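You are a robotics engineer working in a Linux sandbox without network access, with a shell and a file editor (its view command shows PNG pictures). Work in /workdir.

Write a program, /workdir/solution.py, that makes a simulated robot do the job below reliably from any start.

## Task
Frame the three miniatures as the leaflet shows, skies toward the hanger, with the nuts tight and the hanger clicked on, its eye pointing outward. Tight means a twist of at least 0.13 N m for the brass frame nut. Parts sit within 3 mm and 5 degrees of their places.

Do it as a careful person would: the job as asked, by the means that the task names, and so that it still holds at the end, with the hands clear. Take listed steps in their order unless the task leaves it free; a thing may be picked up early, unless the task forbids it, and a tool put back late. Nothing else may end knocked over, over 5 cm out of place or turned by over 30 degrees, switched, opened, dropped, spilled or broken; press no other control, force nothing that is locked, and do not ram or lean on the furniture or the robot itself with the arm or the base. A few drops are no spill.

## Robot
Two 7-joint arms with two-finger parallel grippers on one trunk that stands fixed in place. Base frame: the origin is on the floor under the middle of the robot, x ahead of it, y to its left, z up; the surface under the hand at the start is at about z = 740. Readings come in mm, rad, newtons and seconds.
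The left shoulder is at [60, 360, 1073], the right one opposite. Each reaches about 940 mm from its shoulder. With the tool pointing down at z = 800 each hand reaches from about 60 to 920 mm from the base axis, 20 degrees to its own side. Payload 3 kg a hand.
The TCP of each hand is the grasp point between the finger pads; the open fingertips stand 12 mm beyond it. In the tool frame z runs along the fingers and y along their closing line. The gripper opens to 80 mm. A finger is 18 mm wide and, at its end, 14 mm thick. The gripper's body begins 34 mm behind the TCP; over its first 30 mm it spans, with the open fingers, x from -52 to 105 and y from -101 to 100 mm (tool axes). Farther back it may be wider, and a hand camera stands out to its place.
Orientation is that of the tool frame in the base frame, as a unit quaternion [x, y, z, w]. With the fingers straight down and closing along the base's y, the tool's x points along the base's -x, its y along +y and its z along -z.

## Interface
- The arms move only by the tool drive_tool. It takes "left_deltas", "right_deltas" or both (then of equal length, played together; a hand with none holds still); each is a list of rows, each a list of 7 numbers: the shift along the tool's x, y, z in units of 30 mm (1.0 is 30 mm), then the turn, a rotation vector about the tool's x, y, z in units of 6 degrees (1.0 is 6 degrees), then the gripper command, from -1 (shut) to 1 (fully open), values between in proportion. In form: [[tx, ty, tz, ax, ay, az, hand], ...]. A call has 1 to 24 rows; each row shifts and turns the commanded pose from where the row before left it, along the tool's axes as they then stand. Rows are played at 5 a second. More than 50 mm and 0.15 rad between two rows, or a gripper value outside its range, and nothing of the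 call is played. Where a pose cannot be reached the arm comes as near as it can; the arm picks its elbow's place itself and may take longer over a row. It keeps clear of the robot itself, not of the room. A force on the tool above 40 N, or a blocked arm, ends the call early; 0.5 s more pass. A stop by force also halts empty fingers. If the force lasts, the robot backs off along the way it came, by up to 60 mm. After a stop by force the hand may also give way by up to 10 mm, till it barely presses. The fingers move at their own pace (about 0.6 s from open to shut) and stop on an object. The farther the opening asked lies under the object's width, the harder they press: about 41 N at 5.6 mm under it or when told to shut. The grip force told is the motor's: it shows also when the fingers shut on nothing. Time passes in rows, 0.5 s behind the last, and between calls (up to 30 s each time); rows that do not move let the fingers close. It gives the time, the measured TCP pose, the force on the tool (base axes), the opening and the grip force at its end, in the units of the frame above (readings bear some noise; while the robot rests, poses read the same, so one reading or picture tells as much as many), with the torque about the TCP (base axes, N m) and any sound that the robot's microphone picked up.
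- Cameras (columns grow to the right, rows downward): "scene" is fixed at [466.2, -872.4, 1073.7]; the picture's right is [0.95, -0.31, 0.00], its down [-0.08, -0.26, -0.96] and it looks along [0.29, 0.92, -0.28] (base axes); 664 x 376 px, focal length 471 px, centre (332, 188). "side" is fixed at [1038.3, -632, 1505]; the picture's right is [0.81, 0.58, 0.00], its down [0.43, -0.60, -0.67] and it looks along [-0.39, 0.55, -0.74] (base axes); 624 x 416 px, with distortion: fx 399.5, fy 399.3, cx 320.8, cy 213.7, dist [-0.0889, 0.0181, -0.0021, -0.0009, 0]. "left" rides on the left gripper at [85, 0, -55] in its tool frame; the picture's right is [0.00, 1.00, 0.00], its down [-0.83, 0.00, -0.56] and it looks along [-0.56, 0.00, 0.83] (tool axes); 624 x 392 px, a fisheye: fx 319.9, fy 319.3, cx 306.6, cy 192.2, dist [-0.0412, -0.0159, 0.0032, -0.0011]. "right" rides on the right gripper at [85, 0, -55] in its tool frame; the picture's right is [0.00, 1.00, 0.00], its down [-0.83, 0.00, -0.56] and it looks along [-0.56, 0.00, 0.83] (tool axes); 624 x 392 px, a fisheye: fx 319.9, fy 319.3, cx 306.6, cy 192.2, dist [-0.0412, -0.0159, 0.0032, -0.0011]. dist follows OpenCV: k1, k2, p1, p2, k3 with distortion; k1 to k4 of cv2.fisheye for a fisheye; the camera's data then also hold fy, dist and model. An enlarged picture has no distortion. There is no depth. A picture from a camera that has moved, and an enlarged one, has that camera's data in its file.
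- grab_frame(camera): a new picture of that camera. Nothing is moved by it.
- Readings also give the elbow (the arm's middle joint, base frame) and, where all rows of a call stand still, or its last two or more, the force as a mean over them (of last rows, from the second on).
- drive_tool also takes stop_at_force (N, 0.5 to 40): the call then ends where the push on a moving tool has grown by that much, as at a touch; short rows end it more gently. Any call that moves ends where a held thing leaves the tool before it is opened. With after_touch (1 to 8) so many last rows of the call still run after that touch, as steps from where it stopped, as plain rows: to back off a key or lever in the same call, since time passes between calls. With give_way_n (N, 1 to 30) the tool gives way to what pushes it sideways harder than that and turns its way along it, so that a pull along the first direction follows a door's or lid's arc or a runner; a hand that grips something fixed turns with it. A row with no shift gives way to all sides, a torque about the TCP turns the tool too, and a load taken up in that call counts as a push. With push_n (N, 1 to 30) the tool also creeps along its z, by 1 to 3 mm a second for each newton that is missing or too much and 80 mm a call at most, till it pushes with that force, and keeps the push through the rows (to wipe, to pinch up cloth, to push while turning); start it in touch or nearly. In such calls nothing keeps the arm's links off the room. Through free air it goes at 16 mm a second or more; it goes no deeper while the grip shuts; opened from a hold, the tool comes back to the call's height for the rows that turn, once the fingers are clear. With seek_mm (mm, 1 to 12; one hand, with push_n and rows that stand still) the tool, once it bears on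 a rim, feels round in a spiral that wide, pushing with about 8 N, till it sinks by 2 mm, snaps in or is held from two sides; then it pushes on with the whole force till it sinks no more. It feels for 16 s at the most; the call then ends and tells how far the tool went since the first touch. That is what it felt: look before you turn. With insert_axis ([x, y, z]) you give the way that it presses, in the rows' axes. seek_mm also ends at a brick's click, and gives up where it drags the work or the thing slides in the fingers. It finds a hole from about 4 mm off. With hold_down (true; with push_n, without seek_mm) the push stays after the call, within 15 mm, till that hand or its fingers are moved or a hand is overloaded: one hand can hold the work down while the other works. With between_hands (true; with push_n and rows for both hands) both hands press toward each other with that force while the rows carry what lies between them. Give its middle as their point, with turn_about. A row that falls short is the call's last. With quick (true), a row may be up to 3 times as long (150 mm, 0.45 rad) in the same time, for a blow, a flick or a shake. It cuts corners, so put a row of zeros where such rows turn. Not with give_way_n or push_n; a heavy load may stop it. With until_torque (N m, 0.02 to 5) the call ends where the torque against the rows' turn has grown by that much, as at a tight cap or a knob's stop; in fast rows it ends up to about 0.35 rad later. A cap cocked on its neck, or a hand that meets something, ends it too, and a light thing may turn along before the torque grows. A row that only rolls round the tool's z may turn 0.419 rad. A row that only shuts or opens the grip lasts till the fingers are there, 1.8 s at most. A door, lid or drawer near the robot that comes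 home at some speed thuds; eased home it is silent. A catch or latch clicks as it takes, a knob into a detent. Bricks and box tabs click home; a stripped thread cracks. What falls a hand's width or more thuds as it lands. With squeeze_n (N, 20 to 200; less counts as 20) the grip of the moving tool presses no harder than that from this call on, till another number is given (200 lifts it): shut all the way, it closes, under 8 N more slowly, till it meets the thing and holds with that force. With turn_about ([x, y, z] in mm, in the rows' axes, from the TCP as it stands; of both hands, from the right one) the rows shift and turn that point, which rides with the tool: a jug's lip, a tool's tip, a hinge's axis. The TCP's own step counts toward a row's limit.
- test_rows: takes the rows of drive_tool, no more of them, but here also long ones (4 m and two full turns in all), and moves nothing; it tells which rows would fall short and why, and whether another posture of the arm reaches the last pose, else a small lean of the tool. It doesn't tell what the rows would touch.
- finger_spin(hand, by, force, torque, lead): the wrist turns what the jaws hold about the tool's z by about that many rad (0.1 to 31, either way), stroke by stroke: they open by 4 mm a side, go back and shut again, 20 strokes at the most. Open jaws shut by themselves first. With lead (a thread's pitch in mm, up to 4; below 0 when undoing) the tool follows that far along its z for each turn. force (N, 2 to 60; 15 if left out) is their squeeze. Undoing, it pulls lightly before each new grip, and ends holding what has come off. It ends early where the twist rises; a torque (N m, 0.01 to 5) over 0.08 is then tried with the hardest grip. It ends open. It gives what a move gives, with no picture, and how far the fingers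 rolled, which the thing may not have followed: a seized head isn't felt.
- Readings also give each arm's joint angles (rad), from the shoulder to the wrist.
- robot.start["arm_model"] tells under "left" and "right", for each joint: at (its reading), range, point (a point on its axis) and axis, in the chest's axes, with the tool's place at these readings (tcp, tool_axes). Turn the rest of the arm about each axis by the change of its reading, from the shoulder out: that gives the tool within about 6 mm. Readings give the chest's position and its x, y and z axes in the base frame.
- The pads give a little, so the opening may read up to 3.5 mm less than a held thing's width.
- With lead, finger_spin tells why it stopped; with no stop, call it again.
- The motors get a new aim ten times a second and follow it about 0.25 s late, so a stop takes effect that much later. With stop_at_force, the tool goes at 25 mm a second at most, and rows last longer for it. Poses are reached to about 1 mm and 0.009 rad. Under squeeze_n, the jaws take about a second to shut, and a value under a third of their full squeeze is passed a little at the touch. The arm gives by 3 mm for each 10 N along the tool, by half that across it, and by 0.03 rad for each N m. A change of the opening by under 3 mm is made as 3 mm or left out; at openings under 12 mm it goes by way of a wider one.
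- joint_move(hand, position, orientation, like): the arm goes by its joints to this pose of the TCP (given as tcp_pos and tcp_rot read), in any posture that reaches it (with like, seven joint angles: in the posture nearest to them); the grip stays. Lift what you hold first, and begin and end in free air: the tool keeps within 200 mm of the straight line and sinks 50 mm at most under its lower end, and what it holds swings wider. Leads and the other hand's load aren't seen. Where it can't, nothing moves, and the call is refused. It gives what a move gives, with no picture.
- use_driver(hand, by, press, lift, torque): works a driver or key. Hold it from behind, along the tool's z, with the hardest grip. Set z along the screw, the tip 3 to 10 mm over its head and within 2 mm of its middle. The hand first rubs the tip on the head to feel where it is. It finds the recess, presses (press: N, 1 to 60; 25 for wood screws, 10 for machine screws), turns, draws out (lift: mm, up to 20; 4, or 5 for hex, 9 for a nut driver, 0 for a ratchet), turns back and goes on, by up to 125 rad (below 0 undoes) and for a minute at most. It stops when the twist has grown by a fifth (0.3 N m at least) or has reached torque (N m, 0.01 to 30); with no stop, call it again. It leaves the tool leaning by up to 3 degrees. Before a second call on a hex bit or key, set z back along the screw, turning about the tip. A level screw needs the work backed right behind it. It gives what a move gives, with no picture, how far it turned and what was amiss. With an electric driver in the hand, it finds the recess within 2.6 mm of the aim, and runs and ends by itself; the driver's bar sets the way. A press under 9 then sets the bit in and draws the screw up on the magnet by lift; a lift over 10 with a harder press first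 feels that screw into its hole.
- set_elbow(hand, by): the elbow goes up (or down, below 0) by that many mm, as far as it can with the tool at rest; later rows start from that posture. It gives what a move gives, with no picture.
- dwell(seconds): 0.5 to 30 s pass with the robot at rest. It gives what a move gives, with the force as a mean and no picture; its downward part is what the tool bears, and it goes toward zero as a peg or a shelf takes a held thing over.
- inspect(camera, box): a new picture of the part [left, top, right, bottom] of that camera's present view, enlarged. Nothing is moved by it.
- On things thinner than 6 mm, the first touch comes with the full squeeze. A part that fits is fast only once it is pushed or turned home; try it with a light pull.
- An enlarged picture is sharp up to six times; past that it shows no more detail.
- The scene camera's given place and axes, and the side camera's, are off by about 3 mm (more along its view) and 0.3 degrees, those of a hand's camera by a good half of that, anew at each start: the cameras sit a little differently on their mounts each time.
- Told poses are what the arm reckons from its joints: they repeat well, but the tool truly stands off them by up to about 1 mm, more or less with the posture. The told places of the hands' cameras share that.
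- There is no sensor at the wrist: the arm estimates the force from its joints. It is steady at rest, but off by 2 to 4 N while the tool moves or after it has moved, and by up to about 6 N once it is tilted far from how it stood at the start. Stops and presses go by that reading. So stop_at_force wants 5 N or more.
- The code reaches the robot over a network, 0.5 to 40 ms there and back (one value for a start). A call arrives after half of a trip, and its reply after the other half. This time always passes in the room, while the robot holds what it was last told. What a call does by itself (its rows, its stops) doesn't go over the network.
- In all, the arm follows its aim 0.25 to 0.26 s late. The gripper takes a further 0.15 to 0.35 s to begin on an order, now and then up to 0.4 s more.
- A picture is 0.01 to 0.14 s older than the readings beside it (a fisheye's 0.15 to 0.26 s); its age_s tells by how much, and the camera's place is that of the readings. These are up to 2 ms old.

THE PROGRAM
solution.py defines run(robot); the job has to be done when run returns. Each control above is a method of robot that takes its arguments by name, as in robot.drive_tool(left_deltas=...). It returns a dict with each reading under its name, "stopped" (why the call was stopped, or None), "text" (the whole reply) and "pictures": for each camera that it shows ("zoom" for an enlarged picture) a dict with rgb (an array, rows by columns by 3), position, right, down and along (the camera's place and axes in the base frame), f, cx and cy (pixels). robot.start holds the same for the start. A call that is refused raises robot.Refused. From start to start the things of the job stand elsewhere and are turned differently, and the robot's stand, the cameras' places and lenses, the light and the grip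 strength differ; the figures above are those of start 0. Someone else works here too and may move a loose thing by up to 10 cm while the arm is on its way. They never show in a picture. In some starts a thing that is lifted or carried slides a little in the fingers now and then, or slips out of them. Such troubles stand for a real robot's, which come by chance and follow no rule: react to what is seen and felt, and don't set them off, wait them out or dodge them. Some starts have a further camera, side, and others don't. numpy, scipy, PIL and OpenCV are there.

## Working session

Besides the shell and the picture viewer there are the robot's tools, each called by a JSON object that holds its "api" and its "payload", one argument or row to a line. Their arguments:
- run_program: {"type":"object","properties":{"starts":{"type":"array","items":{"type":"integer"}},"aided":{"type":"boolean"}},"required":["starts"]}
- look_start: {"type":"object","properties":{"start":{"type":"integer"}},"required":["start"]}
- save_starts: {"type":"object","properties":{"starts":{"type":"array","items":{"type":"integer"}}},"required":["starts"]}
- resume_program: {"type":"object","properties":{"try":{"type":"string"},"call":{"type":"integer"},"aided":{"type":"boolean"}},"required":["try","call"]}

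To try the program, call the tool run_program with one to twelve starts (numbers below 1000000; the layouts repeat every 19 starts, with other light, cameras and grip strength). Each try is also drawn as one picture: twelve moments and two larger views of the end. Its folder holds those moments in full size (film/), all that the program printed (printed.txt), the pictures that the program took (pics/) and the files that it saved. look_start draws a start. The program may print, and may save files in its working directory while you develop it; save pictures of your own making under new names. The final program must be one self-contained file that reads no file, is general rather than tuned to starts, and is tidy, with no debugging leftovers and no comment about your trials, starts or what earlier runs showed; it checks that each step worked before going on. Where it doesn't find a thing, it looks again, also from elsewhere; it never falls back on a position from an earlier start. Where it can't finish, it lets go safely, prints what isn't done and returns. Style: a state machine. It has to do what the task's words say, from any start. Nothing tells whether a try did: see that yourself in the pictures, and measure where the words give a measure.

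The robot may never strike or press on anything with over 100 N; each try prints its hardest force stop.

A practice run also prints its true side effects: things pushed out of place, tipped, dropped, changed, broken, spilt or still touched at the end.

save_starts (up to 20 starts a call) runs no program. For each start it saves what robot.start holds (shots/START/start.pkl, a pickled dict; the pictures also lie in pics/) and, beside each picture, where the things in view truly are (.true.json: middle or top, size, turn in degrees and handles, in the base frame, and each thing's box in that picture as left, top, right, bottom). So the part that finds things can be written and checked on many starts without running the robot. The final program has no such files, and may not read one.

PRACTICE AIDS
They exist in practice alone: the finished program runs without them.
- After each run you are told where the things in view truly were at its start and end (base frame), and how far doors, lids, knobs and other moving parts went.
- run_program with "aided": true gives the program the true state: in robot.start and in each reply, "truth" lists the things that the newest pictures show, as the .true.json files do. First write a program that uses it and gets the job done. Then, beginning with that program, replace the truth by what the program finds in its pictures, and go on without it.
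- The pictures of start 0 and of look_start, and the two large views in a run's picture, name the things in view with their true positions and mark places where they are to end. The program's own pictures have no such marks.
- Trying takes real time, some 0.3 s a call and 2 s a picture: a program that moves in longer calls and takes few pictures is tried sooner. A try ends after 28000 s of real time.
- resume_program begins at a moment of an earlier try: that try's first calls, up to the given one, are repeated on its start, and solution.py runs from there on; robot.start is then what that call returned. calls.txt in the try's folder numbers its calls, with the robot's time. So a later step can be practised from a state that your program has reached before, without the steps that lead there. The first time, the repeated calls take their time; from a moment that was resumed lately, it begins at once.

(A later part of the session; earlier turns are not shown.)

```bash
cd /workdir && cat src/g_job.py
```

```text
# ------------------------------------------------------------------ the job

class Job:
    """A state machine: each state is a method that does one thing and returns the next state."""
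    PATIENCE = 14  # setbacks in a row before it gives up
    NUDGES = ((0, 0), (0, 0), (0.7, 0), (-0.7, 0), (0, 0.7), (0, -0.7))

    def __init__(self, robot):
        self.robot = robot
        self.arms = [Arm(robot, "left"), Arm(robot, "right")]
        self.arm = self.arms[0]      # the one at work; the other is parked
        self.scene = Scene()
        self.planner = Planner(self.scene, self.arms)
        self.steps = list(LEAFLET)   # still to be done
        self.pick = self.step = self.target = self.lost = None
        self.offsets = itertools.cycle([shift(), shift(30, 70, -50), shift(40, -70, -30)])
        self.rolls = itertools.cycle([45, -15, 105])
        self.draw_by = self.setbacks = self.picks = self.misses = 0
        self.shunned, self.lookouts = [], []

    def run(self):
        state = self.prepare
        while state:
            checkpoint(self, state)  # DEV
            try:
                state = state()
            except (Setback, self.robot.Refused) as setback:
                print(f"Setback: {setback}.")
                log("SETBACK", setback)  # DEV
                if getattr(setback, "lost", None):
                    self.lose(setback.lost)
                self.setbacks += 1
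                state = self.recover if self.setbacks < self.PATIENCE else self.finish

    # finding and choosing

    def prepare(self):
        for arm in self.arms:
            for nearer in (0, 80, 160):
                arm.move(shift(nearer, 0, 0) @ arm.parking, step=45)
                if arm.calibrate():
                    break
        return self.survey

    def survey(self):
        """Look the whole table over, each time from somewhat other places."""
        offset, views, worker = next(self.offsets), [], self.arm
        for arm in sorted(self.arms, key=lambda arm: arm is not worker):
            self.use(arm)
            inner, outer = (220, 480) if arm.side > 0 else (-40, -330)
            for x, y in ((450, inner), (680, inner), (680, outer), (450, outer)):
                self.travel(offset @ tool_pose(x, y, TABLE + 340, tilt=15))
                views.append(arm.look())
                if arm.load:
                    views[-1].blockers.append((arm.pose @ arm.load.pose, [arm.load.kind.shape.bounds(3)]))
            note_table_tints(views[-4:])
            arm.table_tint = views[-1].table_tint
        self.use(worker)
        wanted = [kind for kind, _ in self.steps]
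        if worker.load:
            wanted.remove(worker.load.kind)
        self.scene.update(TopView(views), wanted)
        return self.carry if worker.load else self.plan

    def seek(self):
        """Look from the next lookout, each time turned another way, for a part that fell or was moved."""
        place, kind, scene = shift(*self.lookouts.pop(0), TABLE + 15), self.lost.kind, self.scene
        self.use(self.arm if self.arm.side * place[1, 3] > -100 else self.arms[int(place[1, 3] < 0)])
        arm, (x, y) = self.arm, np.clip(place[:2, 3], (380, -650), (900, 750))
        arm.opening = OPEN
        self.travel(tool_pose(x, y, TABLE + 190, arm.easy_yaw(place) + next(self.rolls) * arm.side) @ shift(30))
        view, tried = arm.look(moved(place, [point for point, _ in circle(0, 0, 0, 260)])), {}
        with contextlib.suppress(Setback):
            self.locate_frame(view)
        seats = [scene.frame.pose @ seat for _, seat in self.steps_for(kind)]
        for merit, pose in sightings(scene.backdrop(view), kind, place[:3, 3], 110, seats):
            thing = Thing(kind, pose, view.eye, astray=True)
            if len(tried) == 3 or max(tried.values(), default=0) > 0.15:
                break
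            if merit > 0.38 and not is_among(thing, [*scene.parts(), *tried]):
                tried[thing] = self.look_closely(thing)
        if max(tried.values(), default=0) > 0:
            scene.loose.append(max(tried, key=tried.get))
            self.lookouts.clear()
            return self.plan
        return self.seek if self.lookouts else self.survey

    def plan(self):
        """Choose what to take next: a part to seat, else a part or the frame to bring within reach."""
        if not self.steps:
            return self.finish
        self.picks += 1
        if self.picks % 8 == 0:
            raise Setback("the work makes no headway")
        kind = self.steps[0][0]
        things = [thing for thing in self.scene.loose if thing.kind is kind]
        things = [thing for thing in things if thing.astray] or things
        if not things:
            raise Setback(f"no {kind.name} is to be seen", Thing(kind, self.scene.frame.pose, astray=True))
        for margin, spare in ((0.8, 18), (-2.5, 12)):
            for self.pick in self.choices(things, margin, spare):
                if self.pick:
                    log("pick", self.pick.arm.name, self.pick.thing.kind.name, self.pick.tool[:3, 3], yaw_of(self.pick.tool), lean_of(self.pick.tool), self.pick.arm.stretch(self.pick.tool), margin, self.pick.grip.shove)  # DEV
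                    return self.look
        self.scene.doubted.append(things[0])
        raise Setback(f"no hand can get at the {kind.name}", things[0])

    def choices(self, things, margin, spare):
        """The picks that would help to get one of the things seated, the best first."""
        planner, first, steps = self.planner, things[0], self.steps_for(things[0].kind)

        def pick(thing, grips):
            return planner.pick([thing], planner.ways_with(grips), margin, spare - 9, self.shunned)

        if first.astray and (len(self.shunned) % 3 == 2 or (margin < 0 and self.picks % 2)):
            yield pick(first, grips_to_shove(first, planner.way_to_shove(first)))
        ways = list(planner.ways_to_seat(steps, spare))
        if first.kind is BAR and len(steps) == BAR.count and margin > 0 and not planner.is_ready_for_bars(self.steps):
            ways = []
        level = [thing for thing in things if roll_of(thing.pose) < 5 and tip_of(thing.pose) < 15]
        yield planner.pick(level, ways, margin, spare - 9, self.shunned)
        self.draw_by, blocker = planner.room_to_draw(planner.distance_to_draw(self.steps))
        if self.draw_by >= 15 and not (ways and first.astray):
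            yield pick(self.scene.frame, planner.grips_on_frame([RAIL] if margin > 0 else [RAIL, BAR]))
        for fetch in filter(None, (pick(thing, grips_to_fetch(thing)) for thing in things if ways)):
            if planner.spot(fetch.arm, first.kind, fetch.grip, fetch.tool, ways, planner.lane(self.steps)) is not None:
                yield fetch
        if blocker:
            yield pick(blocker, grips_to_fetch(blocker))

    def look(self):
        """Make sure from close by where the chosen thing lies."""
        arm, thing, kind, planned = self.pick.arm, self.pick.thing, self.pick.thing.kind, self.pick.tool
        self.use(arm)
        arm.opening = OPEN
        self.travel(shift(z=kind.standoff) @ planned)
        if thing.kind is FRAME:
            self.locate_frame(arm.look())
        elif self.look_closely(thing) < 0:
            self.shunned.append(planned)
            self.scene.doubted.append(thing)
            raise Setback(f"the {kind.name} is not where it was seen", thing)
        if not arm.reaches(self.pick.tool, 1) or np.abs(self.pick.tool - planned)[:3, :3].max() > 0.12:
            return self.plan
        return self.grasp if self.pick.grip.shove is None else self.shove

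    # taking and carrying

    def grasp(self):
        arm, thing, tool, width = self.arm, self.pick.thing, self.pick.tool, self.pick.grip.width
        obstacles, lost = self.scene.obstacles(but=thing), None if thing.kind is FRAME else thing
        self.shunned.append(tool)
        arm.grip(opening_for(tool, width, obstacles, 3) or width + 3.5)
        arm.settle(shift(z=26 if thing.astray else 14) @ tool, 0.5)
        arm.lower(tool[2, 3], step=3, force=7)
        log("grasp", arm.opening, arm.pose[:3, 3] - tool[:3, 3], arm.stopped[:20])  # DEV
        if arm.pose[2, 3] > tool[2, 3] + 2:
            raise Setback(f"the fingers landed on something beside the {thing.kind.name}", lost)
        arm.grip(0)
        if abs(arm.gap - width + 1) > 3.5:
            raise Setback(f"the fingers did not close on the {thing.kind.name}", lost)
        self.shunned.pop()
        if thing.kind is FRAME:
            return self.draw_frame
        held = inverse(arm.pose) @ thing.pose
        centring = shift(y=inverse(self.pick.grip.pose)[1, 3] - held[1, 3])
        arm.load, arm.heard, self.misses = Load(thing.kind, centring @ held, arm.gap), "", 0
        self.scene.loose.remove(thing)
        self.lost = None
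        arm.lift()
        return self.carry

    def shove(self):
        """Slide a part that no grip can take out of its corner, under the shut fingertips."""
        arm, thing, tool = self.arm, self.pick.thing, self.pick.tool
        self.shunned.append(tool)
        self.lose(thing)
        arm.grip(0)
        arm.move(shift(z=10) @ tool)
        arm.lower(TABLE + FINGERTIP + 1, step=1.5)
        pressed = shift(z=-1.5) @ arm.aim
        arm.play([pressed] + arm.path(pressed, shift(*self.pick.grip.shove) @ pressed, 2), stop_at_force=14)
        arm.aim = arm.pose
        arm.lift()
        return self.seek

    def draw_frame(self):
        arm, start = self.arm, self.arm.pose
        arm.move(shift(-self.draw_by) @ arm.aim, step=6)
        self.scene.frame.pose = shift(*(arm.pose - start)[:2, 3]) @ self.scene.frame.pose
        self.let_go()
        self.travel(shift(z=FRAME.standoff) @ self.pick.tool)
        self.locate_frame(arm.look())
        return self.plan

    def carry(self):
        """Go on to the seat if this hand can put the part there, else to a handier place."""
        arm, load = self.arm, self.arm.load
        seating = self.planner.seating(arm, inverse(load.pose), self.steps_for(load.kind), spare=8)
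        is_square = tip_of(FINGERS_DOWN @ load.pose) < max(load.kind.tilts) + 4 and roll_of(inverse(load.pose)) < 2.5
        if not (seating and is_square and abs(load.gap - load.kind.width) < 5):
            return self.set_down
        _, self.step, yaw = seating
        self.target = self.step[1] @ turn(z=yaw)
        return self.align

    def set_down(self):
        arm, kind, planner = self.arm, self.arm.load.kind, self.planner
        steps, grip = self.steps_for(kind), Grip(inverse(arm.load.pose), arm.load.gap, 0)
        for ways in (list(planner.ways_to_seat(steps)) if steps else [], []):
            tool = planner.spot(arm, kind, grip, arm.pose, ways, planner.lane(self.steps))
            if tool is not None:
                break
        else:
            raise Setback(f"there is no room to put the {kind.name} down")
        self.travel(shift(z=28) @ tool)
        arm.lower(tool[2, 3] + 4, step=5, force=8) or arm.lower(tool[2, 3] - 3, step=1.2)
        log("set_down", tool[:3, 3], lean_of(tool), arm.pose[2, 3] - tool[2, 3])  # DEV
        if arm.pose[2, 3] > tool[2, 3] + 9:
            raise Setback(f"something lies where the {kind.name} was to be put")
        held = arm.pose @ arm.load.pose
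        self.scene.loose.append(Thing(kind, settled(held), astray=tip_of(held) > 20))
        self.let_go()
        return self.plan

    # seating

    def align(self):
        """Hold the part over its seat, and measure both in the same picture."""
        arm, kind, scene = self.arm, self.arm.load.kind, self.scene
        aside = shift(-self.target[0, 3] if kind is RAIL else 0, 0, 45)
        before = scene.frame.pose
        self.travel(before @ aside @ self.target @ inverse(arm.load.pose))
        seat = moved(before @ self.target, corners(box(150, 150, (0, 5))))
        view = self.look_at_load(seat if kind in (*FLATS, BAR) else None)
        self.locate_frame(view)
        if apart(before @ self.target, scene.frame.pose @ self.target) > 8:
            return self.carry
        if kind in (NUT, HANGER):
            self.find_post()
        return self.insert

    def insert(self):
        """Lower the part until it touches; if that is too early, try again a little aside."""
        arm, kind = self.arm, self.arm.load.kind
        tool = self.scene.frame.pose @ self.target @ inverse(arm.load.pose)
        if lean_of(tool) > max(kind.tilts) + 6:
            return self.set_down
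        above, deep_enough = shift(z=kind.lead_in + 4) @ tool, tool[2, 3] + kind.slack
        if kind is PANE:  # its pocket is too shallow to go by sight, so the rim is felt first
            arm.move(above @ shift(y=3.5), step=15)
            arm.lower(tool[2, 3] - 4, step=1.0, force=6)
            deep_enough = arm.pose[2, 3] - 1.5
            log("rim", arm.pose[2, 3] - tool[2, 3])  # DEV
        arm.settle(above @ shift(*self.NUDGES[self.misses]), 0.2)
        arm.lower(tool[2, 3] - 4, step=1.2, force=7)
        log("insert", kind.name, arm.pose[:3, 3] - tool[:3, 3], wrapped(yaw_of(arm.pose) - yaw_of(tool)), lean_of(tool), arm.stopped[:16])  # DEV
        if arm.pose[2, 3] < deep_enough:
            return self.tighten if kind is NUT else self.release
        arm.lift()
        self.misses += 1
        return self.align if self.misses < len(self.NUDGES) else self.set_down

    def tighten(self):
        """Run the nut down its stud, then turn it on with the hardest grip and measure the twist."""
        arm, height = self.arm, (self.scene.frame.pose @ self.target)[2, 3] + NUT.tips + FINGERTIP
        for attempt in range(7):
            arm.spin(by=19, lead=NUT_PITCH, force=25, torque=1.5 * TIGHT)
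            log("spin", arm.pose[2, 3] - height, self.robot.last["text"].split("fingers rolled")[-1][:150].replace("\n", " "))  # DEV
            if "on nothing" in arm.stopped:
                break
            is_down = arm.stopped or attempt >= 2
            arm.move(tool_pose(*arm.pose[:2, 3], height + (0.5 if is_down else 2.5), arm.easy_yaw(arm.pose) + 50))
            if is_down and arm.wring(2.5 * TIGHT) > 1.2 * TIGHT:
                return self.release
        raise Setback("the nut did not come tight")

    def release(self):
        self.let_go()
        return self.check

    def check(self):
        """See that the part sits where the leaflet shows it."""
        arm, scene, (kind, seat) = self.arm, self.scene, self.step
        place = scene.frame.pose @ seat
        arm.opening = OPEN
        self.travel(shift(z=place[2, 3] + 30 + kind.standoff - arm.aim[2, 3]) @ arm.aim)
        view = arm.look(moved(place, corners(box(150, 150, (0, 5)))) if kind in (*FLATS, BAR) else None)
        self.locate_frame(view, [self.step])
        place = scene.frame.pose @ seat
        if kind in (NUT, HANGER):
            view = arm.look(moved(place, corners(kind.shape.bounds(15))))
        view.blockers += scene.blockers()
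        fit = find_pose(view, kind.shape, place, (1.5, 1.5, 0, 0, 0, 0), (1, 1, 1, 1, 1, kind.swing / 2))
        miss = inverse(place) @ fit.pose
        log("check", kind.name, merit_of(view, kind, fit), miss[:3, 3], rotation_vector(miss), unlikeness(view, kind, fit.pose))  # DEV
        if merit_of(view, kind, fit) < 0.45 or np.abs(miss[:3, 3]).max() > (4 if kind is PANE else 3) or abs(yaw_of(miss)) > 4:
            raise Setback(f"the {kind.name} does not sit right", Thing(kind, place))
        return self.press if kind is HANGER else self.tick_off

    def press(self):
        """Press straight on the hanger's cap with the shut fingertips, until it is heard to snap."""
        arm = self.arm
        cap = self.scene.frame.pose @ self.target @ shift(z=HANGER_TOP + FINGERTIP)
        arm.grip(0)
        for aside in self.NUDGES[1:]:
            arm.move(shift(*np.multiply(aside, 2), 8) @ tool_pose(*cap[:3, 3], yaw_of(arm.aim)), step=15)
            arm.lower(cap[2, 3] - 8, step=1.5)
            for _ in range(20):
                if "snap" in arm.heard or arm.force[2] > 34 or "limit" in arm.stopped:
                    break
                arm.play([shift(*0.1 * arm.force[:2], -1.5) @ arm.aim] * 2)
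            log("press", arm.pose[:3, 3] - cap[:3, 3], arm.force, arm.heard)  # DEV
            arm.lift()
            if "snap" in arm.heard:
                return self.tick_off
        raise Setback("the hanger did not click")

    def tick_off(self):
        self.scene.seated.append(self.step)
        self.steps = [step for step in self.steps if step is not self.step]
        self.setbacks = self.picks = 0
        self.shunned.clear()
        return self.plan

    # trouble and the end

    def recover(self):
        if self.arm.load:
            self.arm.lift()
        else:
            self.let_go()
        return self.seek if self.lookouts else self.survey

    def finish(self):
        try:
            if self.arm.load:
                self.set_down()
        except (Setback, self.robot.Refused):
            self.arm.lower(TABLE + 12, step=4)
        try:
            self.let_go()
            self.travel(self.arm.parking)
        except (Setback, self.robot.Refused) as setback:
            print(f"Could not park: {setback}.")
        if self.steps:
            print("Not done:", ", ".join(kind.name for kind, _ in self.steps))
        else:
            print("The miniatures are framed, the nuts are tight and the hanger is on.")
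        return None

    # shared by the states

    def steps_for(self, kind):
        """The steps that a part of that kind could do now."""
        return list(itertools.takewhile(lambda step: step[0] is kind, self.steps))

    def lose(self, thing):
        """Note where to look for a part that is not where it was: there, then round its last sure place.
        If only a survey had shown it, another survey comes first."""
        self.scene.loose = [other for other in self.scene.loose if other is not thing]
        is_new = self.lost is None or self.lost.kind is not thing.kind
        if is_new or (thing.eye is None and not thing.astray):
            self.lost = thing
        if thing.eye is None or not is_new:
            around = [(0, 0), (0, 0), *(point[:2] for point, _ in circle(0, 0, 0, 280, 6))]
            self.lookouts = [thing.middle[:2], *(self.lost.middle[:2] + around)]

    def use(self, arm):
        if arm is not self.arm or arm.is_wound():
            self.travel(self.arm.parking)
            self.arm.unwind()
            self.arm = arm

    def travel(self, goal):
        """Up, across and down, at the lowest height that clears everything on the way."""
        arm = self.arm
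        obstacles = self.scene.obstacles() if self.scene.frame else np.zeros((0, 3))
        solids = [] if not arm.load else [arm.load.kind.shape.bounds(0)]
        for height in TABLE + np.array([45, 70, 90, 130, 190, 270]):
            up, over = (arm.within_reach(shift(z=max(0, height - pose[2, 3])) @ pose) for pose in (arm.aim, goal))
            if all(not touches(pose, hand_solids(OPEN), obstacles, 8)
                   and not (solids and touches(pose @ arm.load.pose, solids, obstacles, 12))
                   for pose in arm.path(up, over, 20)):
                break
        arm.move(up, over, arm.within_reach(goal), step=28 if arm.load else 45)

    def let_go(self):
        self.arm.load = None
        if self.arm.opening == 0:
            self.arm.grip(self.arm.gap + 6)
        self.arm.lift()

    def look_closely(self, thing):
        """Measure a part's pose; gives how clearly it shows, and less than 0 if it is not there."""
        view = self.arm.look(moved(thing.pose, corners(thing.kind.shape.bounds(18))))
        merit, pose = examine(self.scene.backdrop(view, but=thing), thing)
        doubts = min(3, count_near(Thing(thing.kind, pose), self.scene.doubted))
        clarity = merit - (0.72 if thing.kind in FLATS else 0.62) - 0.025 * doubts
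        if clarity > 0:
            thing.pose, thing.eye = pose, None
        return clarity

    def look_at_load(self, points):
        """Measure how the part sits in the fingers, in a picture that holds the points too."""
        arm, load = self.arm, self.arm.load
        held, shape = arm.pose @ load.pose, load.kind.shape
        view = arm.look(None if points is None else np.r_[points, moved(held, corners(shape.bounds(8)))])
        depth = 0.05 if load.kind is PANE else 2  # glass shows too faintly to tell its distance
        freedom = (2, 0.5, depth / 2, 0.3, depth, 0.3 if load.kind.period else 0)
        fit = find_pose(view, shape, held, (3, 1, depth, 0, depth, 0), freedom)
        log("held", fit.support, (inverse(held) @ fit.pose)[:3, 3], rotation_vector(inverse(held) @ fit.pose))  # DEV
        load.pose = inverse(arm.pose) @ fit.pose
        view.blockers.append((fit.pose, np.add(shape.solids, [[-1], [1]])))
        return view

    def locate_frame(self, view, just_done=()):
        """Measure where the frame lies now; once both rails cover it, by the parts in it too."""
        frame, seated = self.scene.frame, [*self.scene.seated, *just_done]
        covered = sum(kind is RAIL for kind, _ in seated) == RAIL.count
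        shape = frame_with(seated, Shape.joined if covered else Shape.covered).shape
        guess = lying(*frame.pose[:2, 3], TABLE + 2, yaw_of(frame.pose))
        fit = find_pose(view, shape, guess, (6, 6, 3, 0, 0, 2), (3, 3, 2, 0.4, 0.4, 1))
        log("frame", fit.support, (inverse(frame.pose) @ fit.pose)[:2, 3], fit.pose[2, 3], rotation_vector(inverse(levelled(fit.pose)) @ fit.pose)[:2], yaw_of(fit.pose))  # DEV
        if fit.support < (0.47 if covered else 0.55):
            raise Setback("the frame is not where it was seen")
        frame.pose = fit.pose

    def find_post(self):
        """Go close, and place the frame exactly by the stud or peg that the part goes on."""
        arm, frame, kind = self.arm, self.scene.frame, self.arm.load.kind
        shape = STUD if kind is NUT else PEG
        tip = frame.pose @ self.target @ shift(z=kind.lead_in)
        lookout = shift(z=14) @ tip @ inverse(arm.load.pose) if kind is NUT else arm.aim @ shift(-20)
        arm.move(arm.within_reach(lookout), step=10)
        view = self.look_at_load(moved(tip, corners(shape.bounds(10))))
        view.blockers += self.scene.blockers()[1:]
        fit = find_pose(view, shape, tip, (3, 3, 0, 0, 0, 0), (2, 2, 0.2, 0, 0, 0))
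        log("post", fit.support, (fit.pose - tip)[:3, 3])  # DEV
        if fit.support > 0.55:
            frame.pose = shift(*(fit.pose - tip)[:3, 3]) @ frame.pose


def run(robot):
    Job(robot).run()
```

```bash
cd /workdir && cat src/f_planning.py src/e_arm.py
```

```text
# ------------------------------------------------------------------ what lies where

def frame_with(seated, add):
    """The frame as far as it is built; add is Shape.joined or Shape.covered."""
    shape, swatches = FRAME.shape, FRAME.swatches
    for kind, seat in seated:
        if kind not in FLATS:
            shape, swatches = add(shape, kind.shape, seat), FRAME.swatches[-2:]
    return replace(FRAME, shape=shape, swatches=swatches)


class Scene:
    """What is known of the table: the frame, the parts in it, the loose ones and the free room."""

    def __init__(self):
        self.frame = self.room = self.clutter = self.leaflet = None
        self.seated, self.loose, self.doubted = [], [], []

    def parts(self, but=None):
        return [thing for thing in self.seated_things() + self.loose if thing is not but]

    def seated_things(self):
        return [Thing(kind, self.frame.pose @ seat) for kind, seat in self.seated]

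    def update(self, top, wanted):
        """Take in a new view of the whole table, on which the wanted kinds of parts should lie."""
        frames = top.find([frame_with(self.seated, Shape.joined)])
        if not frames:
            raise Setback("the frame is not to be seen")
        self.frame, self.loose = replace(frames[0], kind=FRAME), [thing for thing in self.loose if thing.astray]
        for thing in self.loose:
            wanted.remove(thing.kind)
        self.loose += top.find(wanted, self.parts(), self.doubted)
        log("survey", frames[0].merit, *[(t.kind.name[:4], *np.round(t.pose[:3, 3]).astype(int).tolist(), round(yaw_of(t.pose)), round(float(getattr(t, "merit", 9)), 2)) for t in frames + self.loose])  # DEV
        table = top.bare.copy()
        for thing in self.loose:
            if thing.kind not in FLATS:
                rows, columns = top.cells(moved(thing.pose, corners(thing.kind.shape.bounds(14))))
                cv2.fillConvexPoly(table, cv2.convexHull(np.c_[columns, rows]), 1)
        self.room = cv2.distanceTransform(np.pad(table[1:-1, 1:-1], 1), cv2.DIST_L2, 3) * top.PITCH
        self.clutter = top.points[::4, ::4][table[::4, ::4] == 0] - (0, 0, 2)
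        # What hides the far part of the table is taken to be the leaflet, which leans back.
        columns = np.flatnonzero(table.any(axis=0))[::7]
        rows = grey_closing(len(table) - 1 - table[::-1, columns].argmax(axis=0), 13)
        feet = [top.points[row, column, :2] for row, column in zip(rows, columns)
                if row + 6 < len(table) and top.source[row + 6, column] >= 0]
        self.leaflet = np.reshape([(x + back, y + aside, TABLE + 1.75 * back) for x, y in feet
                                   for back in range(0, 130, 6) for aside in (-15, 15)], (-1, 3))

    def obstacles(self, but=None):
        """Points on all that a hand could run into, but for one loose part."""
        things = [self.frame, *self.parts(but)]
        return np.concatenate([self.leaflet, *(moved(thing.pose, thing.kind.skin) for thing in things)])

    def blockers(self, margin=0.0):
        """The frame and the parts in it, as they stand in the way of a view."""
        return [(thing.pose, np.add(thing.kind.shape.solids, [[-margin], [margin]]))
                for thing in (self.frame, *self.seated_things()) if thing.kind is not PANE]

    def backdrop(self, view, but=None):
        view.blockers += self.blockers(margin=-1)
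        return Backdrop(view, [self.frame, *self.parts(but)], self.leaflet)

    def room_at(self, points):
        """How far the bare table stretches round each of the points."""
        return self.room[TopView.cells(points)]


def touches(pose, solids, points, margin):
    """Whether the boxes at that pose come nearer to one of the points than the margin."""
    local, solids = moved(inverse(pose), points), np.add(solids, [[-margin], [margin]])
    local = local[((local > solids[:, 0].min(axis=0)) & (local < solids[:, 1].max(axis=0))).all(axis=1)]
    return any(((local > low) & (local < high)).all(axis=1).any() for low, high in solids)


def hand_fits(tool, gap, obstacles, margin):
    """Whether the hand has room; its fingertips may come down to what the gripped thing lies on."""
    lowest = tool[2, 3] + (HAND_BODY * tool[2, :3]).min(axis=1).sum(axis=1).min()
    solids = hand_solids(gap, tip=FINGERTIP - 1.2 - max(margin, 0))
    return lowest > TABLE + 4 and not touches(tool, solids, obstacles, margin)


def opening_for(tool, width, obstacles, margin):
    """How far the fingers have room to open round a thing of that width; 0 if they have none."""
    openings = (min(width + play, OPEN) for play in (12, 7, 3))
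    return next((opening for opening in openings if hand_fits(tool, opening, obstacles, margin)), 0)


# ------------------------------------------------------------------ planning

@dataclass
class Grip:
    pose: np.ndarray  # of the tool, in the thing's axes
    width: float
    cost: float
    shove: np.ndarray = None  # how far the shut fingers slide the thing, instead of taking it


@dataclass
class Pick:
    arm: Arm
    thing: Thing
    grip: Grip

    @property
    def tool(self):
        return self.thing.pose @ self.grip.pose


def grip_at(x, y, tips, yaw, tilt, width, cost=0):
    """The grip whose pads bear on the thing at x, y and reach down to the height of tips."""
    cos, sin = np.cos(np.radians(tilt)), abs(np.sin(np.radians(tilt)))
    back = FINGERTIP + (6.5 * sin - 5) / cos
    return Grip(tool_pose(x, y, tips + 5, yaw, tilt) @ shift(z=-back), width, cost + abs(tilt))


def either_way(values):
    return sorted({sign * value for value in values for sign in (1, -1)})


def grips_on(kind, tilts):
    return [grip_at(slide, 0, kind.tips, yaw, tilt, kind.width, abs(slide) / 3) for slide in either_way(kind.slides)
            for yaw in range(0, 360, 15 if kind is NUT else 180) for tilt in either_way(tilts)]


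def is_tumbled(thing):
    return tip_of(thing.pose) > 58 and max(thing.kind.tumble) > 90


def is_steep(thing):
    return tip_of(thing.pose) > 20 and not is_tumbled(thing)


def nearer_level(thing, grip):
    """The grip turned so that it closes nearly level, with neither finger higher on the thing."""
    roll = np.clip(np.degrees((thing.pose @ grip.pose)[2, 1]), -17, 17)
    deeper = grip.width / 2 * abs(np.sin(np.radians(roll)))
    return Grip(grip.pose @ shift(z=10) @ turn(x=roll) @ shift(z=deeper - 10), grip.width, grip.cost + abs(roll))


def grips_to_fetch(thing):
    """Grips that will do for carrying a part to a handier place."""
    kind = thing.kind
    if is_tumbled(thing):
        return grips_to_right(thing)
    grips = grips_on(kind, LONG_REACH[:3] if kind in FLATS else LONG_REACH)
    if thing.astray and kind.radius > 40:
        slides = either_way([0.25 * kind.radius, 0.5 * kind.radius])
        grips += [Grip(shift(slide) @ grip.pose, grip.width, grip.cost + abs(slide) / 2)
                  for slide in slides for grip in grips]
    for tilt in either_way(LONG_REACH):
        if kind is BAR:
            grips += [grip_at(0, 0, 12.5, yaw, tilt, 70.5, 15) for yaw in (90, -90)]
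        if kind is HANGER:
            grips += [grip_at(0, 0, 4, yaw, tilt, kind.width, 5) for yaw in range(15, 360, 30)]
    grips += [nearer_level(thing, grip) for grip in grips if roll_of(thing.pose @ grip.pose) > 3]
    return [grip for grip in grips if roll_of(thing.pose @ grip.pose) < 10 + 3 * kind.tips]


def grips_to_right(thing):
    """Grips on a part that lies on its side or its top; they cost what a swing leaves undone."""
    kind, grips = thing.kind, []
    if kind is NUT:
        axis = np.degrees(np.arctan2(thing.pose[1, 2], thing.pose[0, 2]))
        yaws = axis + np.arange(0, 360, 15 if tip_of(thing.pose) > 160 else 180)
    else:
        yaws = [yaw_of(thing.pose @ turn(z=yaw)) for yaw in (90, -90)]
    lowest = moved(thing.pose, kind.skin)[:, 2].min()
    for yaw, tilt in itertools.product(yaws, SWING):
        for point, width in PIVOTS[kind]:
            x, y, z = moved(thing.pose, point)
            tool = grip_at(x, y, max(z - 7, lowest + 1.5), yaw, tilt, width).pose
            pose = inverse(thing.pose) @ shift(*6 * tool[:2, 2]) @ tool
            if not touches(pose, hand_solids(width + 3), kind.skin, 0.3):
                grips.append(Grip(pose, width, tip_of(resting(kind, pose))))
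                break
    return grips


def grips_to_shove(thing, way):
    """The shut fingers on top of a part, to slide it that way."""
    points = moved(thing.pose, thing.kind.skin)
    top = points[:, 2].max()
    x, y, _ = points[points[:, 2] > top - 5].mean(axis=0) if is_steep(thing) else thing.middle
    grips = [grip_at(x, y, top, yaw_of(thing.pose) + yaw, tilt, 0) for yaw in range(0, 360, 90) for tilt in SWING]
    return [Grip(inverse(thing.pose) @ grip.pose, 0, grip.cost, way) for grip in grips]


def resting(kind, grip):
    """The pose, over the origin of a table, in which a level grip puts a part down nearest to upright."""
    tools = [tool_pose(0, 0, 0, tilt=tilt) for tilt in range(SWING[0], SWING[-1] + 1)]
    tool = max(tools, key=lambda tool: tool[2, :3] @ grip[2, :3])
    pose = tool @ inverse(grip)
    points = np.r_[moved(pose, kind.skin), moved(tool, corners(box(13, 0, (0, FINGERTIP - 1))))]
    return shift(*-pose[:2, 3], -points[:, 2].min()) @ pose


def settled(pose):
    """How a part that is let go on the table comes to lie."""
    return lying(*pose[:2, 3], TABLE, yaw_of(pose)) if tip_of(pose) < 45 else pose


class Planner:
    """Chooses which hand takes which thing, how it grips it and where it puts it."""

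    def __init__(self, scene, arms):
        self.scene, self.arms = scene, arms

    def admits(self, tool, gap, obstacles, margin):
        return hand_fits(tool, gap, obstacles, margin) and not touches(tool, HAND_BODY, self.scene.clutter, 3)

    def seating(self, arm, grip, steps, spare):
        """The easiest of the steps for a part in that grip, as (cost, step, turn of the part)."""
        obstacles, options = self.scene.obstacles(), []
        for step in steps:
            kind, seat = step
            for yaw in range(0, 360, kind.period or 30):
                tool = self.scene.frame.pose @ seat @ turn(z=yaw) @ grip
                if arm.reaches(tool, spare):
                    options.append((arm.effort(tool), step, yaw, tool))
        for cost, step, yaw, tool in sorted(options, key=lambda option: option[0]):
            rolls = range(0, 360, 20) if step[0] is NUT else [0]
            if (hand_fits(tool, step[0].width + 5, obstacles, 0.3 if spare > 10 else -2) and not any(
                    touches(tool @ turn(z=roll), HAND_BODY, self.scene.leaflet, spare / 3) for roll in rolls)):
                return cost, step, yaw
        return None

    def ways_to_seat(self, steps, spare=18):
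        """All (cost, arm, grip) with which one of the steps, which take like parts, can be done."""
        kind = steps[0][0]
        for arm, grip in itertools.product(self.arms, grips_on(kind, kind.tilts)):
            seating = self.seating(arm, grip.pose, steps, spare)
            if seating:
                yield grip.cost + seating[0], arm, grip

    def ways_with(self, grips):
        return [(grip.cost, arm, grip) for arm in self.arms for grip in grips]

    def pick(self, things, ways, margin, spare, shunned=()):
        """The easiest of the ways to take one of the things, away from tool poses that failed."""
        options = []
        for thing, (cost, arm, grip) in itertools.product(things, ways):
            pick = Pick(arm, thing, grip)
            if arm.reaches(pick.tool, spare):
                cost += arm.effort(pick.tool) + 2 * roll_of(pick.tool) + apart(thing.pose, self.scene.frame.pose) / 10
                cost += sum(30 if np.abs(tool - pick.tool)[:3, :3].max() < 0.4 else 15
                            for tool in shunned if apart(tool, pick.tool) < 9)
                options.append((cost, pick))
        obstacles = {thing: self.scene.obstacles(but=thing) for thing in things}
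        for _, pick in sorted(options, key=lambda option: option[0]):
            if self.admits(pick.tool, min(pick.grip.width + 3, OPEN), obstacles[pick.thing], margin):
                return pick
        return None

    def spot(self, arm, kind, grip, now, ways, keep_free):
        """The tool's pose for putting a part down on a bare place near where the tool is now; if there
        are ways to seat the part, on a place from where that can go on."""
        obstacles, rest = np.r_[self.scene.obstacles(), keep_free], resting(kind, grip.pose)
        places = grid(np.arange(320, 800, 14), np.arange(-600, 600, 14), TABLE).reshape(-1, 3)
        places = places[self.scene.room_at(places) > 20]
        reach = [np.hypot(*(places - other.shoulder)[:, :2].T) for other in {arm, *(way[1] for way in ways)}]
        costs = np.maximum(np.max(reach, axis=0), 660) + 0.4 * np.hypot(*(places - now[:3, 3])[:, :2].T)
        options = [(cost + yaw ** 2 / 60, place, yaw) for cost, place in zip(costs, places)
                   for yaw in range(-150, 181, 30)]
        for _, place, yaw in sorted(options, key=lambda option: option[0]):
            pose = lying(*place, yaw_of(now) + yaw) @ rest
            if (self.scene.room_at(moved(pose, kind.shape.points[::4])).min() > 10
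                    and arm.reaches(pose @ grip.pose, 15)
                    and not touches(pose, [kind.shape.bounds(0)], obstacles, 11)
                    and self.admits(pose @ grip.pose, grip.width + 12, obstacles, -2.5)
                    and (not ways or self.is_handy(Thing(kind, settled(pose)), ways))):
                return pose @ grip.pose
        return None

    def is_handy(self, thing, ways):
        if is_tumbled(thing):
            ways = self.ways_with([grip for grip in grips_to_right(thing) if grip.cost < tip_of(thing.pose) - 60])
        return self.pick([thing], ways, margin=3, spare=16) is not None

    def way_to_shove(self, thing):
        """A steep part goes up onto what it leans on, any other to where it is least hemmed in."""
        if is_steep(thing):
            return -30 * thing.pose[:2, 2] / np.hypot(*thing.pose[:2, 2])
        low, high = thing.kind.shape.bounds(0)
        floor = moved(thing.pose, thing.kind.skin)[:, 2].min()
        around = np.r_[self.scene.obstacles(but=thing), self.scene.clutter]
        around = around[around[:, 2] > floor + 2]

        def crowding(way):
            points = moved(inverse(shift(*way) @ thing.pose), around)
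            return np.exp(-np.linalg.norm(points - np.clip(points, low, high), axis=1) / 10).sum()

        return min((25 * turn(z=yaw)[:2, 0] for yaw in range(0, 360, 30)), key=crowding)

    def lane(self, steps):
        """Points on the way along which the frame has yet to be drawn."""
        return np.concatenate([moved(shift(-way) @ self.scene.frame.pose, FRAME.shape.points[::3])
                               for way in np.linspace(0, 1.15 * self.distance_to_draw(steps), 5)])

    def distance_to_draw(self, steps):
        """How much nearer the frame has to come for all the steps to be within reach."""
        scene, distance = copy.copy(self.scene), 0
        scene.loose = []
        for step in steps:
            while distance < 300 and not any(Planner(scene, self.arms).ways_to_seat([step])):
                distance += 5
                scene.frame = Thing(FRAME, shift(-distance) @ self.scene.frame.pose)
        return distance + 12 if distance else 0

    def room_to_draw(self, distance):
        """How far, up to that distance, the frame can be drawn and leave a finger's room, and what stops it."""
        for way in range(15, distance + 5, 5):
            for thing in self.scene.loose:
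                points = moved(thing.pose, thing.kind.shape.points)
                if touches(shift(-way - 18) @ self.scene.frame.pose, FRAME.shape.solids, points, 3):
                    return way - 5, thing
        return distance, None

    def grips_on_frame(self, handles):
        """The frame is taken by an end wall, or by a seated part of a kind that may serve as a handle."""
        bars = [seat[1, 3] for kind, seat in self.scene.seated if kind is BAR]
        grips = [grip_at(-12, y, 15, yaw, tilt, 13.5, 13) for y in (130.2, -130.2) for yaw in (0, 180)
                 for tilt in either_way(LONG_REACH) if all(abs(y - bar) > 30 for bar in bars)]
        return grips + [Grip(seat @ grip.pose, grip.width, grip.cost + 2 * abs(seat[1, 3]))
                        for kind, seat in self.scene.seated if kind in handles
                        for grip in grips_on(kind, LONG_REACH)]

    def is_ready_for_bars(self, steps):
        """Whether the frame can stay where it is while bars keep the fingers from its end walls."""
        rails = [step for step in steps if step[0] is RAIL]
        return any(self.ways_to_seat(rails)) and all(any(self.ways_to_seat([step])) for step in steps[:BAR.count])


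# ------------------------------------------------------------------ an arm

class Setback(Exception):
    """A step went wrong; the job goes on from a fresh look, for the lost thing if there is one."""

    def __init__(self, reason, lost=None):
        super().__init__(reason)
        self.lost = lost


@dataclass
class Load:
    kind: Kind
    pose: np.ndarray  # in the tool's axes
    gap: float        # between the fingers that hold it


class Arm:
    """One arm with its gripper and camera. The aim is the pose last commanded."""
    WRIST, WRIST_OFFSET = 207, 88

    def __init__(self, robot, name):
        start = robot.start
        self.robot, self.name, self.side = robot, name, 1 if name == "left" else -1
        self.shoulder = start["chest position"] + np.dot(start["arm_model"][name]["point"][0], start["chest axes"])
        self.load = self.table_tint = None
        self.heard = ""
        self.read(start)
        self.aim, self.opening = self.pose, OPEN
        self.lens = start["pictures"][name]
        self.mount, self.mount_error = inverse(self.pose) @ camera_pose(self.lens), np.eye(4)
        self.parking = tool_pose(420, 530 * self.side, TABLE + 260)

    def read(self, reply):
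        self.pose = shift(*reply[f"{self.name}_tcp_pos"])
        self.pose[:3, :3] = Rotation.from_quat(reply[f"{self.name}_tcp_rot"]).as_matrix()
        self.gap = reply[f"{self.name}_finger_gap"]
        self.joints = np.degrees(reply[f"{self.name}_joint angles"])
        self.force, self.torque = np.array(reply[f"{self.name}_ft_force"]), reply[f"{self.name}_torque"]
        self.heard += "".join(line for line in reply["text"].splitlines() if line.startswith("heard"))
        self.stopped = reply["stopped"] or ""
        if "now the measured one" in self.stopped:
            self.aim = self.pose
        if self.load and ("left the tool" in self.stopped or self.gap < self.load.gap - 8):
            lost, self.load, self.aim = Thing(self.load.kind, self.pose @ self.load.pose), None, self.pose
            raise Setback(f"the {lost.kind.name} slipped out of the fingers", lost)

    # reach

    def stretch(self, pose):
        """The distance from the shoulder to the wrist; the straight arm spans 719."""
        offset = moved(inverse(pose), self.shoulder)
        return np.hypot(offset[2] + self.WRIST, np.hypot(*offset[:2]) - self.WRIST_OFFSET)

    def easy_yaw(self, pose):
        """The yaw that leaves the last joint in the middle of its range."""
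        x, y, _ = pose[:3, 3] - self.shoulder
        return np.degrees(np.arctan2(y, x)) - 45 * self.side

    def reaches(self, pose, spare):
        return (230 < self.stretch(pose) < 716 - spare and self.side * pose[1, 3] > spare - 290
                and abs(wrapped(yaw_of(pose) - self.easy_yaw(pose))) < 154 - spare)

    def within_reach(self, pose):
        """The pose, drawn toward the shoulder if the arm is too short for it."""
        way = (self.shoulder - pose[:3, 3])[:2]
        return shift(*way / np.hypot(*way) * 1.2 * max(0, self.stretch(pose) - 708)) @ pose

    def effort(self, pose):
        return 0.15 * max(0, self.stretch(pose) - 650) + 0.02 * abs(wrapped(yaw_of(pose) - self.easy_yaw(pose)))

    def coordinates(self, pose, roll):
        """Place, lean and yaw of a pose; of all turns of that yaw, the one nearest to the roll."""
        axis = np.cross(pose[:3, 2], (0, 0, 1))
        lean = axis * lean_of(pose) / (np.linalg.norm(axis) + 1e-9)
        near = self.easy_yaw(pose) + roll
        return np.array([*pose[:3, 3], *lean[:2], near + wrapped(yaw_of(turn(*-lean) @ pose) - near)])

    def path(self, start, goal, step):
        """The poses, one to a row, on the straight way between two poses."""
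        turning = abs(wrapped(yaw_of(goal) - yaw_of(start))) > 3
        first = self.coordinates(start, self.side * (self.joints[6] + 45))
        last = self.coordinates(goal, 0 if turning else first[5] - self.easy_yaw(goal))
        way = last - first
        rows = int(max(np.linalg.norm(way[:3]) / step, (np.hypot(*way[3:5]) + abs(way[5])) / 8)) + 1
        return [shift(*c[:3]) @ turn(*c[3:5]) @ turn(z=c[5]) @ FINGERS_DOWN
                for c in np.linspace(first, last, rows + 1)[1:]]

    # motion

    def play(self, poses, **options):
        """Drive through the poses; tells whether nothing stopped the arm."""
        for first in range(0, len(poses), 24):
            rows = []
            for pose in poses[first:first + 24]:
                step, self.aim = inverse(self.aim) @ pose, pose
                rows.append(np.r_[step[:3, 3] / 30, rotation_vector(step) / 6, 2 * self.opening / OPEN - 1].tolist())
            self.read(self.robot.drive_tool(**{f"{self.name}_deltas": rows}, **options))
            if self.stopped:
                return False
        return True

    def is_at(self, pose, distance, angle):
        miss = inverse(pose) @ self.pose
        return np.linalg.norm(miss[:3, 3]) < distance and np.linalg.norm(rotation_vector(miss)) < angle

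    def move(self, *goals, step=35):
        """Go through free air by way of the goals, and come to rest at the last."""
        poses = [pose for leg in zip((self.aim, *goals), goals) for pose in self.path(*leg, step)]
        if not self.play(poses + poses[-1:] * 2) or not self.is_at(goals[-1], 12, 4):
            self.aim = self.pose
            raise Setback(f"the {self.name} arm fell short of its goal ({self.stopped or 'out of reach'})")
        if not self.is_at(goals[-1], 2.5, 1.2):
            self.aim = self.pose
            self.play([goals[-1]] * 3)

    def settle(self, goal, tolerance):
        """Come down on the goal in small hops, until the joints' friction is made up for."""
        self.move(shift(z=6) @ goal, shift(z=2) @ goal, goal)
        for attempt in range(10):
            miss, twist = self.pose[:3, 3] - goal[:3, 3], wrapped(yaw_of(self.pose) - yaw_of(goal))
            lever = self.load.kind.radius if self.load else 30
            if max(*np.abs(miss[:2]), min(lever, 76) * np.radians(abs(twist))) < tolerance * (1 + attempt / 8):
                break
            self.aim = shift(*goal[:3, 3] + 0.7 * miss) @ turn(z=0.7 * twist) @ shift(*-goal[:3, 3]) @ goal
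            aside = shift(0, 3, 5) @ goal @ turn(z=1.5)
            self.play([aside, aside, shift(z=2) @ goal, goal, goal, goal])
        log("settle", attempt, miss, twist)  # DEV

    def lower(self, z, step, force=5):
        """Go straight down to that height, or until the hand meets something; tells if it did."""
        for _ in range(3):
            start, before = self.aim, self.pose[2, 3]
            poses = self.path(start, shift(z=z - before) @ start, step)
            if not self.play(poses + poses[-1:], stop_at_force=force):
                asked = "as much as was asked" in self.stopped
                self.aim = shift(z=self.pose[2, 3] - start[2, 3]) @ start if asked else self.pose
                return True
            if self.pose[2, 3] < z + 0.25:
                break
        return False

    def lift(self):
        """Go straight up, gently at first."""
        self.move(*(shift(z=z) @ self.aim for z in (3, 8, 18)), self.within_reach(shift(z=30) @ self.aim), step=20)

    def is_wound(self):
        """Whether the upper arm has twisted so far, move by move, that it loses reach."""
        return abs(self.joints[2]) > 80

    def unwind(self):
        if self.is_wound():
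            pose = {"position": self.aim[:3, 3].tolist(),
                    "orientation": Rotation.from_matrix(self.aim[:3, :3]).as_quat().tolist()}
            with contextlib.suppress(self.robot.Refused):
                like = list(self.robot.start[f"{self.name}_joint angles"])
                self.read(self.robot.joint_move(hand=self.name, like=like, **pose))
            log("unwind", self.joints)  # DEV

    def grip(self, opening):
        self.opening = min(opening, OPEN)
        self.play([self.aim] * 2)

    def spin(self, **options):
        self.load = None
        self.read(self.robot.finger_spin(hand=self.name, **options))
        self.aim, self.opening = self.pose, self.gap

    def wring(self, enough):
        """Turn a knob with the hardest grip, till its twist is enough or the fingers have slid round
        it; gives the twist that it withstood."""
        opening, twists = self.opening, [0.0] * 3
        self.grip(0)
        while len(twists) < 23 and np.mean(sorted(twists)[-3:]) < enough:
            self.play([self.aim @ turn(z=5)] * 2)
            twists.append(self.torque[2])
        self.grip(opening)
        log("wring", np.mean(sorted(twists)[-3:]), len(twists) - 3, np.mean(twists[3:]))  # DEV
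        return np.mean(sorted(twists)[-3:])

    # sight

    def picture(self, points=None):
        """The camera's whole picture, or the part of it that holds the points, enlarged."""
        if points is None:
            return self.robot.grab_frame(camera=self.name)["pictures"][self.name]
        rays = moved(inverse(self.pose @ self.mount @ self.mount_error), points)
        slopes = np.clip(rays[:, :2] / np.maximum(rays[:, 2:], 10), -1.2, 1.2)
        frame = [(x, y, 1) for y in (slopes[:, 1].min(), slopes[:, 1].max())
                 for x in (slopes[:, 0].min(), slopes[:, 0].max())]
        (us, vs), (height, width, _) = fisheye_pixels(np.array(frame), self.lens).T, self.lens["rgb"].shape
        part = max(*us[::2], 0), max(*vs[:2], 0), min(*us[1::2], width), min(*vs[2:], height)
        return self.robot.inspect(camera=self.name, box=[round(edge) for edge in part])["pictures"]["zoom"]

    def look(self, points=None):
        picture = self.picture(points)
        return View(picture, camera_pose(picture) @ self.mount_error, [(self.pose, hand_blockers(self.gap))],
                    self.table_tint)

    def calibrate(self):
        """Find how the camera sits on its mount from where it sees the fingers; tells if it did."""
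        view = View(self.picture(moved(self.pose, corners(box(20, 120, (-25, 14))))), self.mount)
        fit = find_pose(view, finger_shape(self.gap), np.eye(4), (6, 6, 6, 0, 0, 0), (2, 2, 2, 0.2, 0.2, 0.2))
        log("calibrate", self.name, fit.support, fit.pose[:3, 3], rotation_vector(fit.pose))  # DEV
        if fit.support > 0.7:
            self.mount_error = inverse(fit.pose @ self.mount) @ self.mount
        return fit.support > 0.7
```

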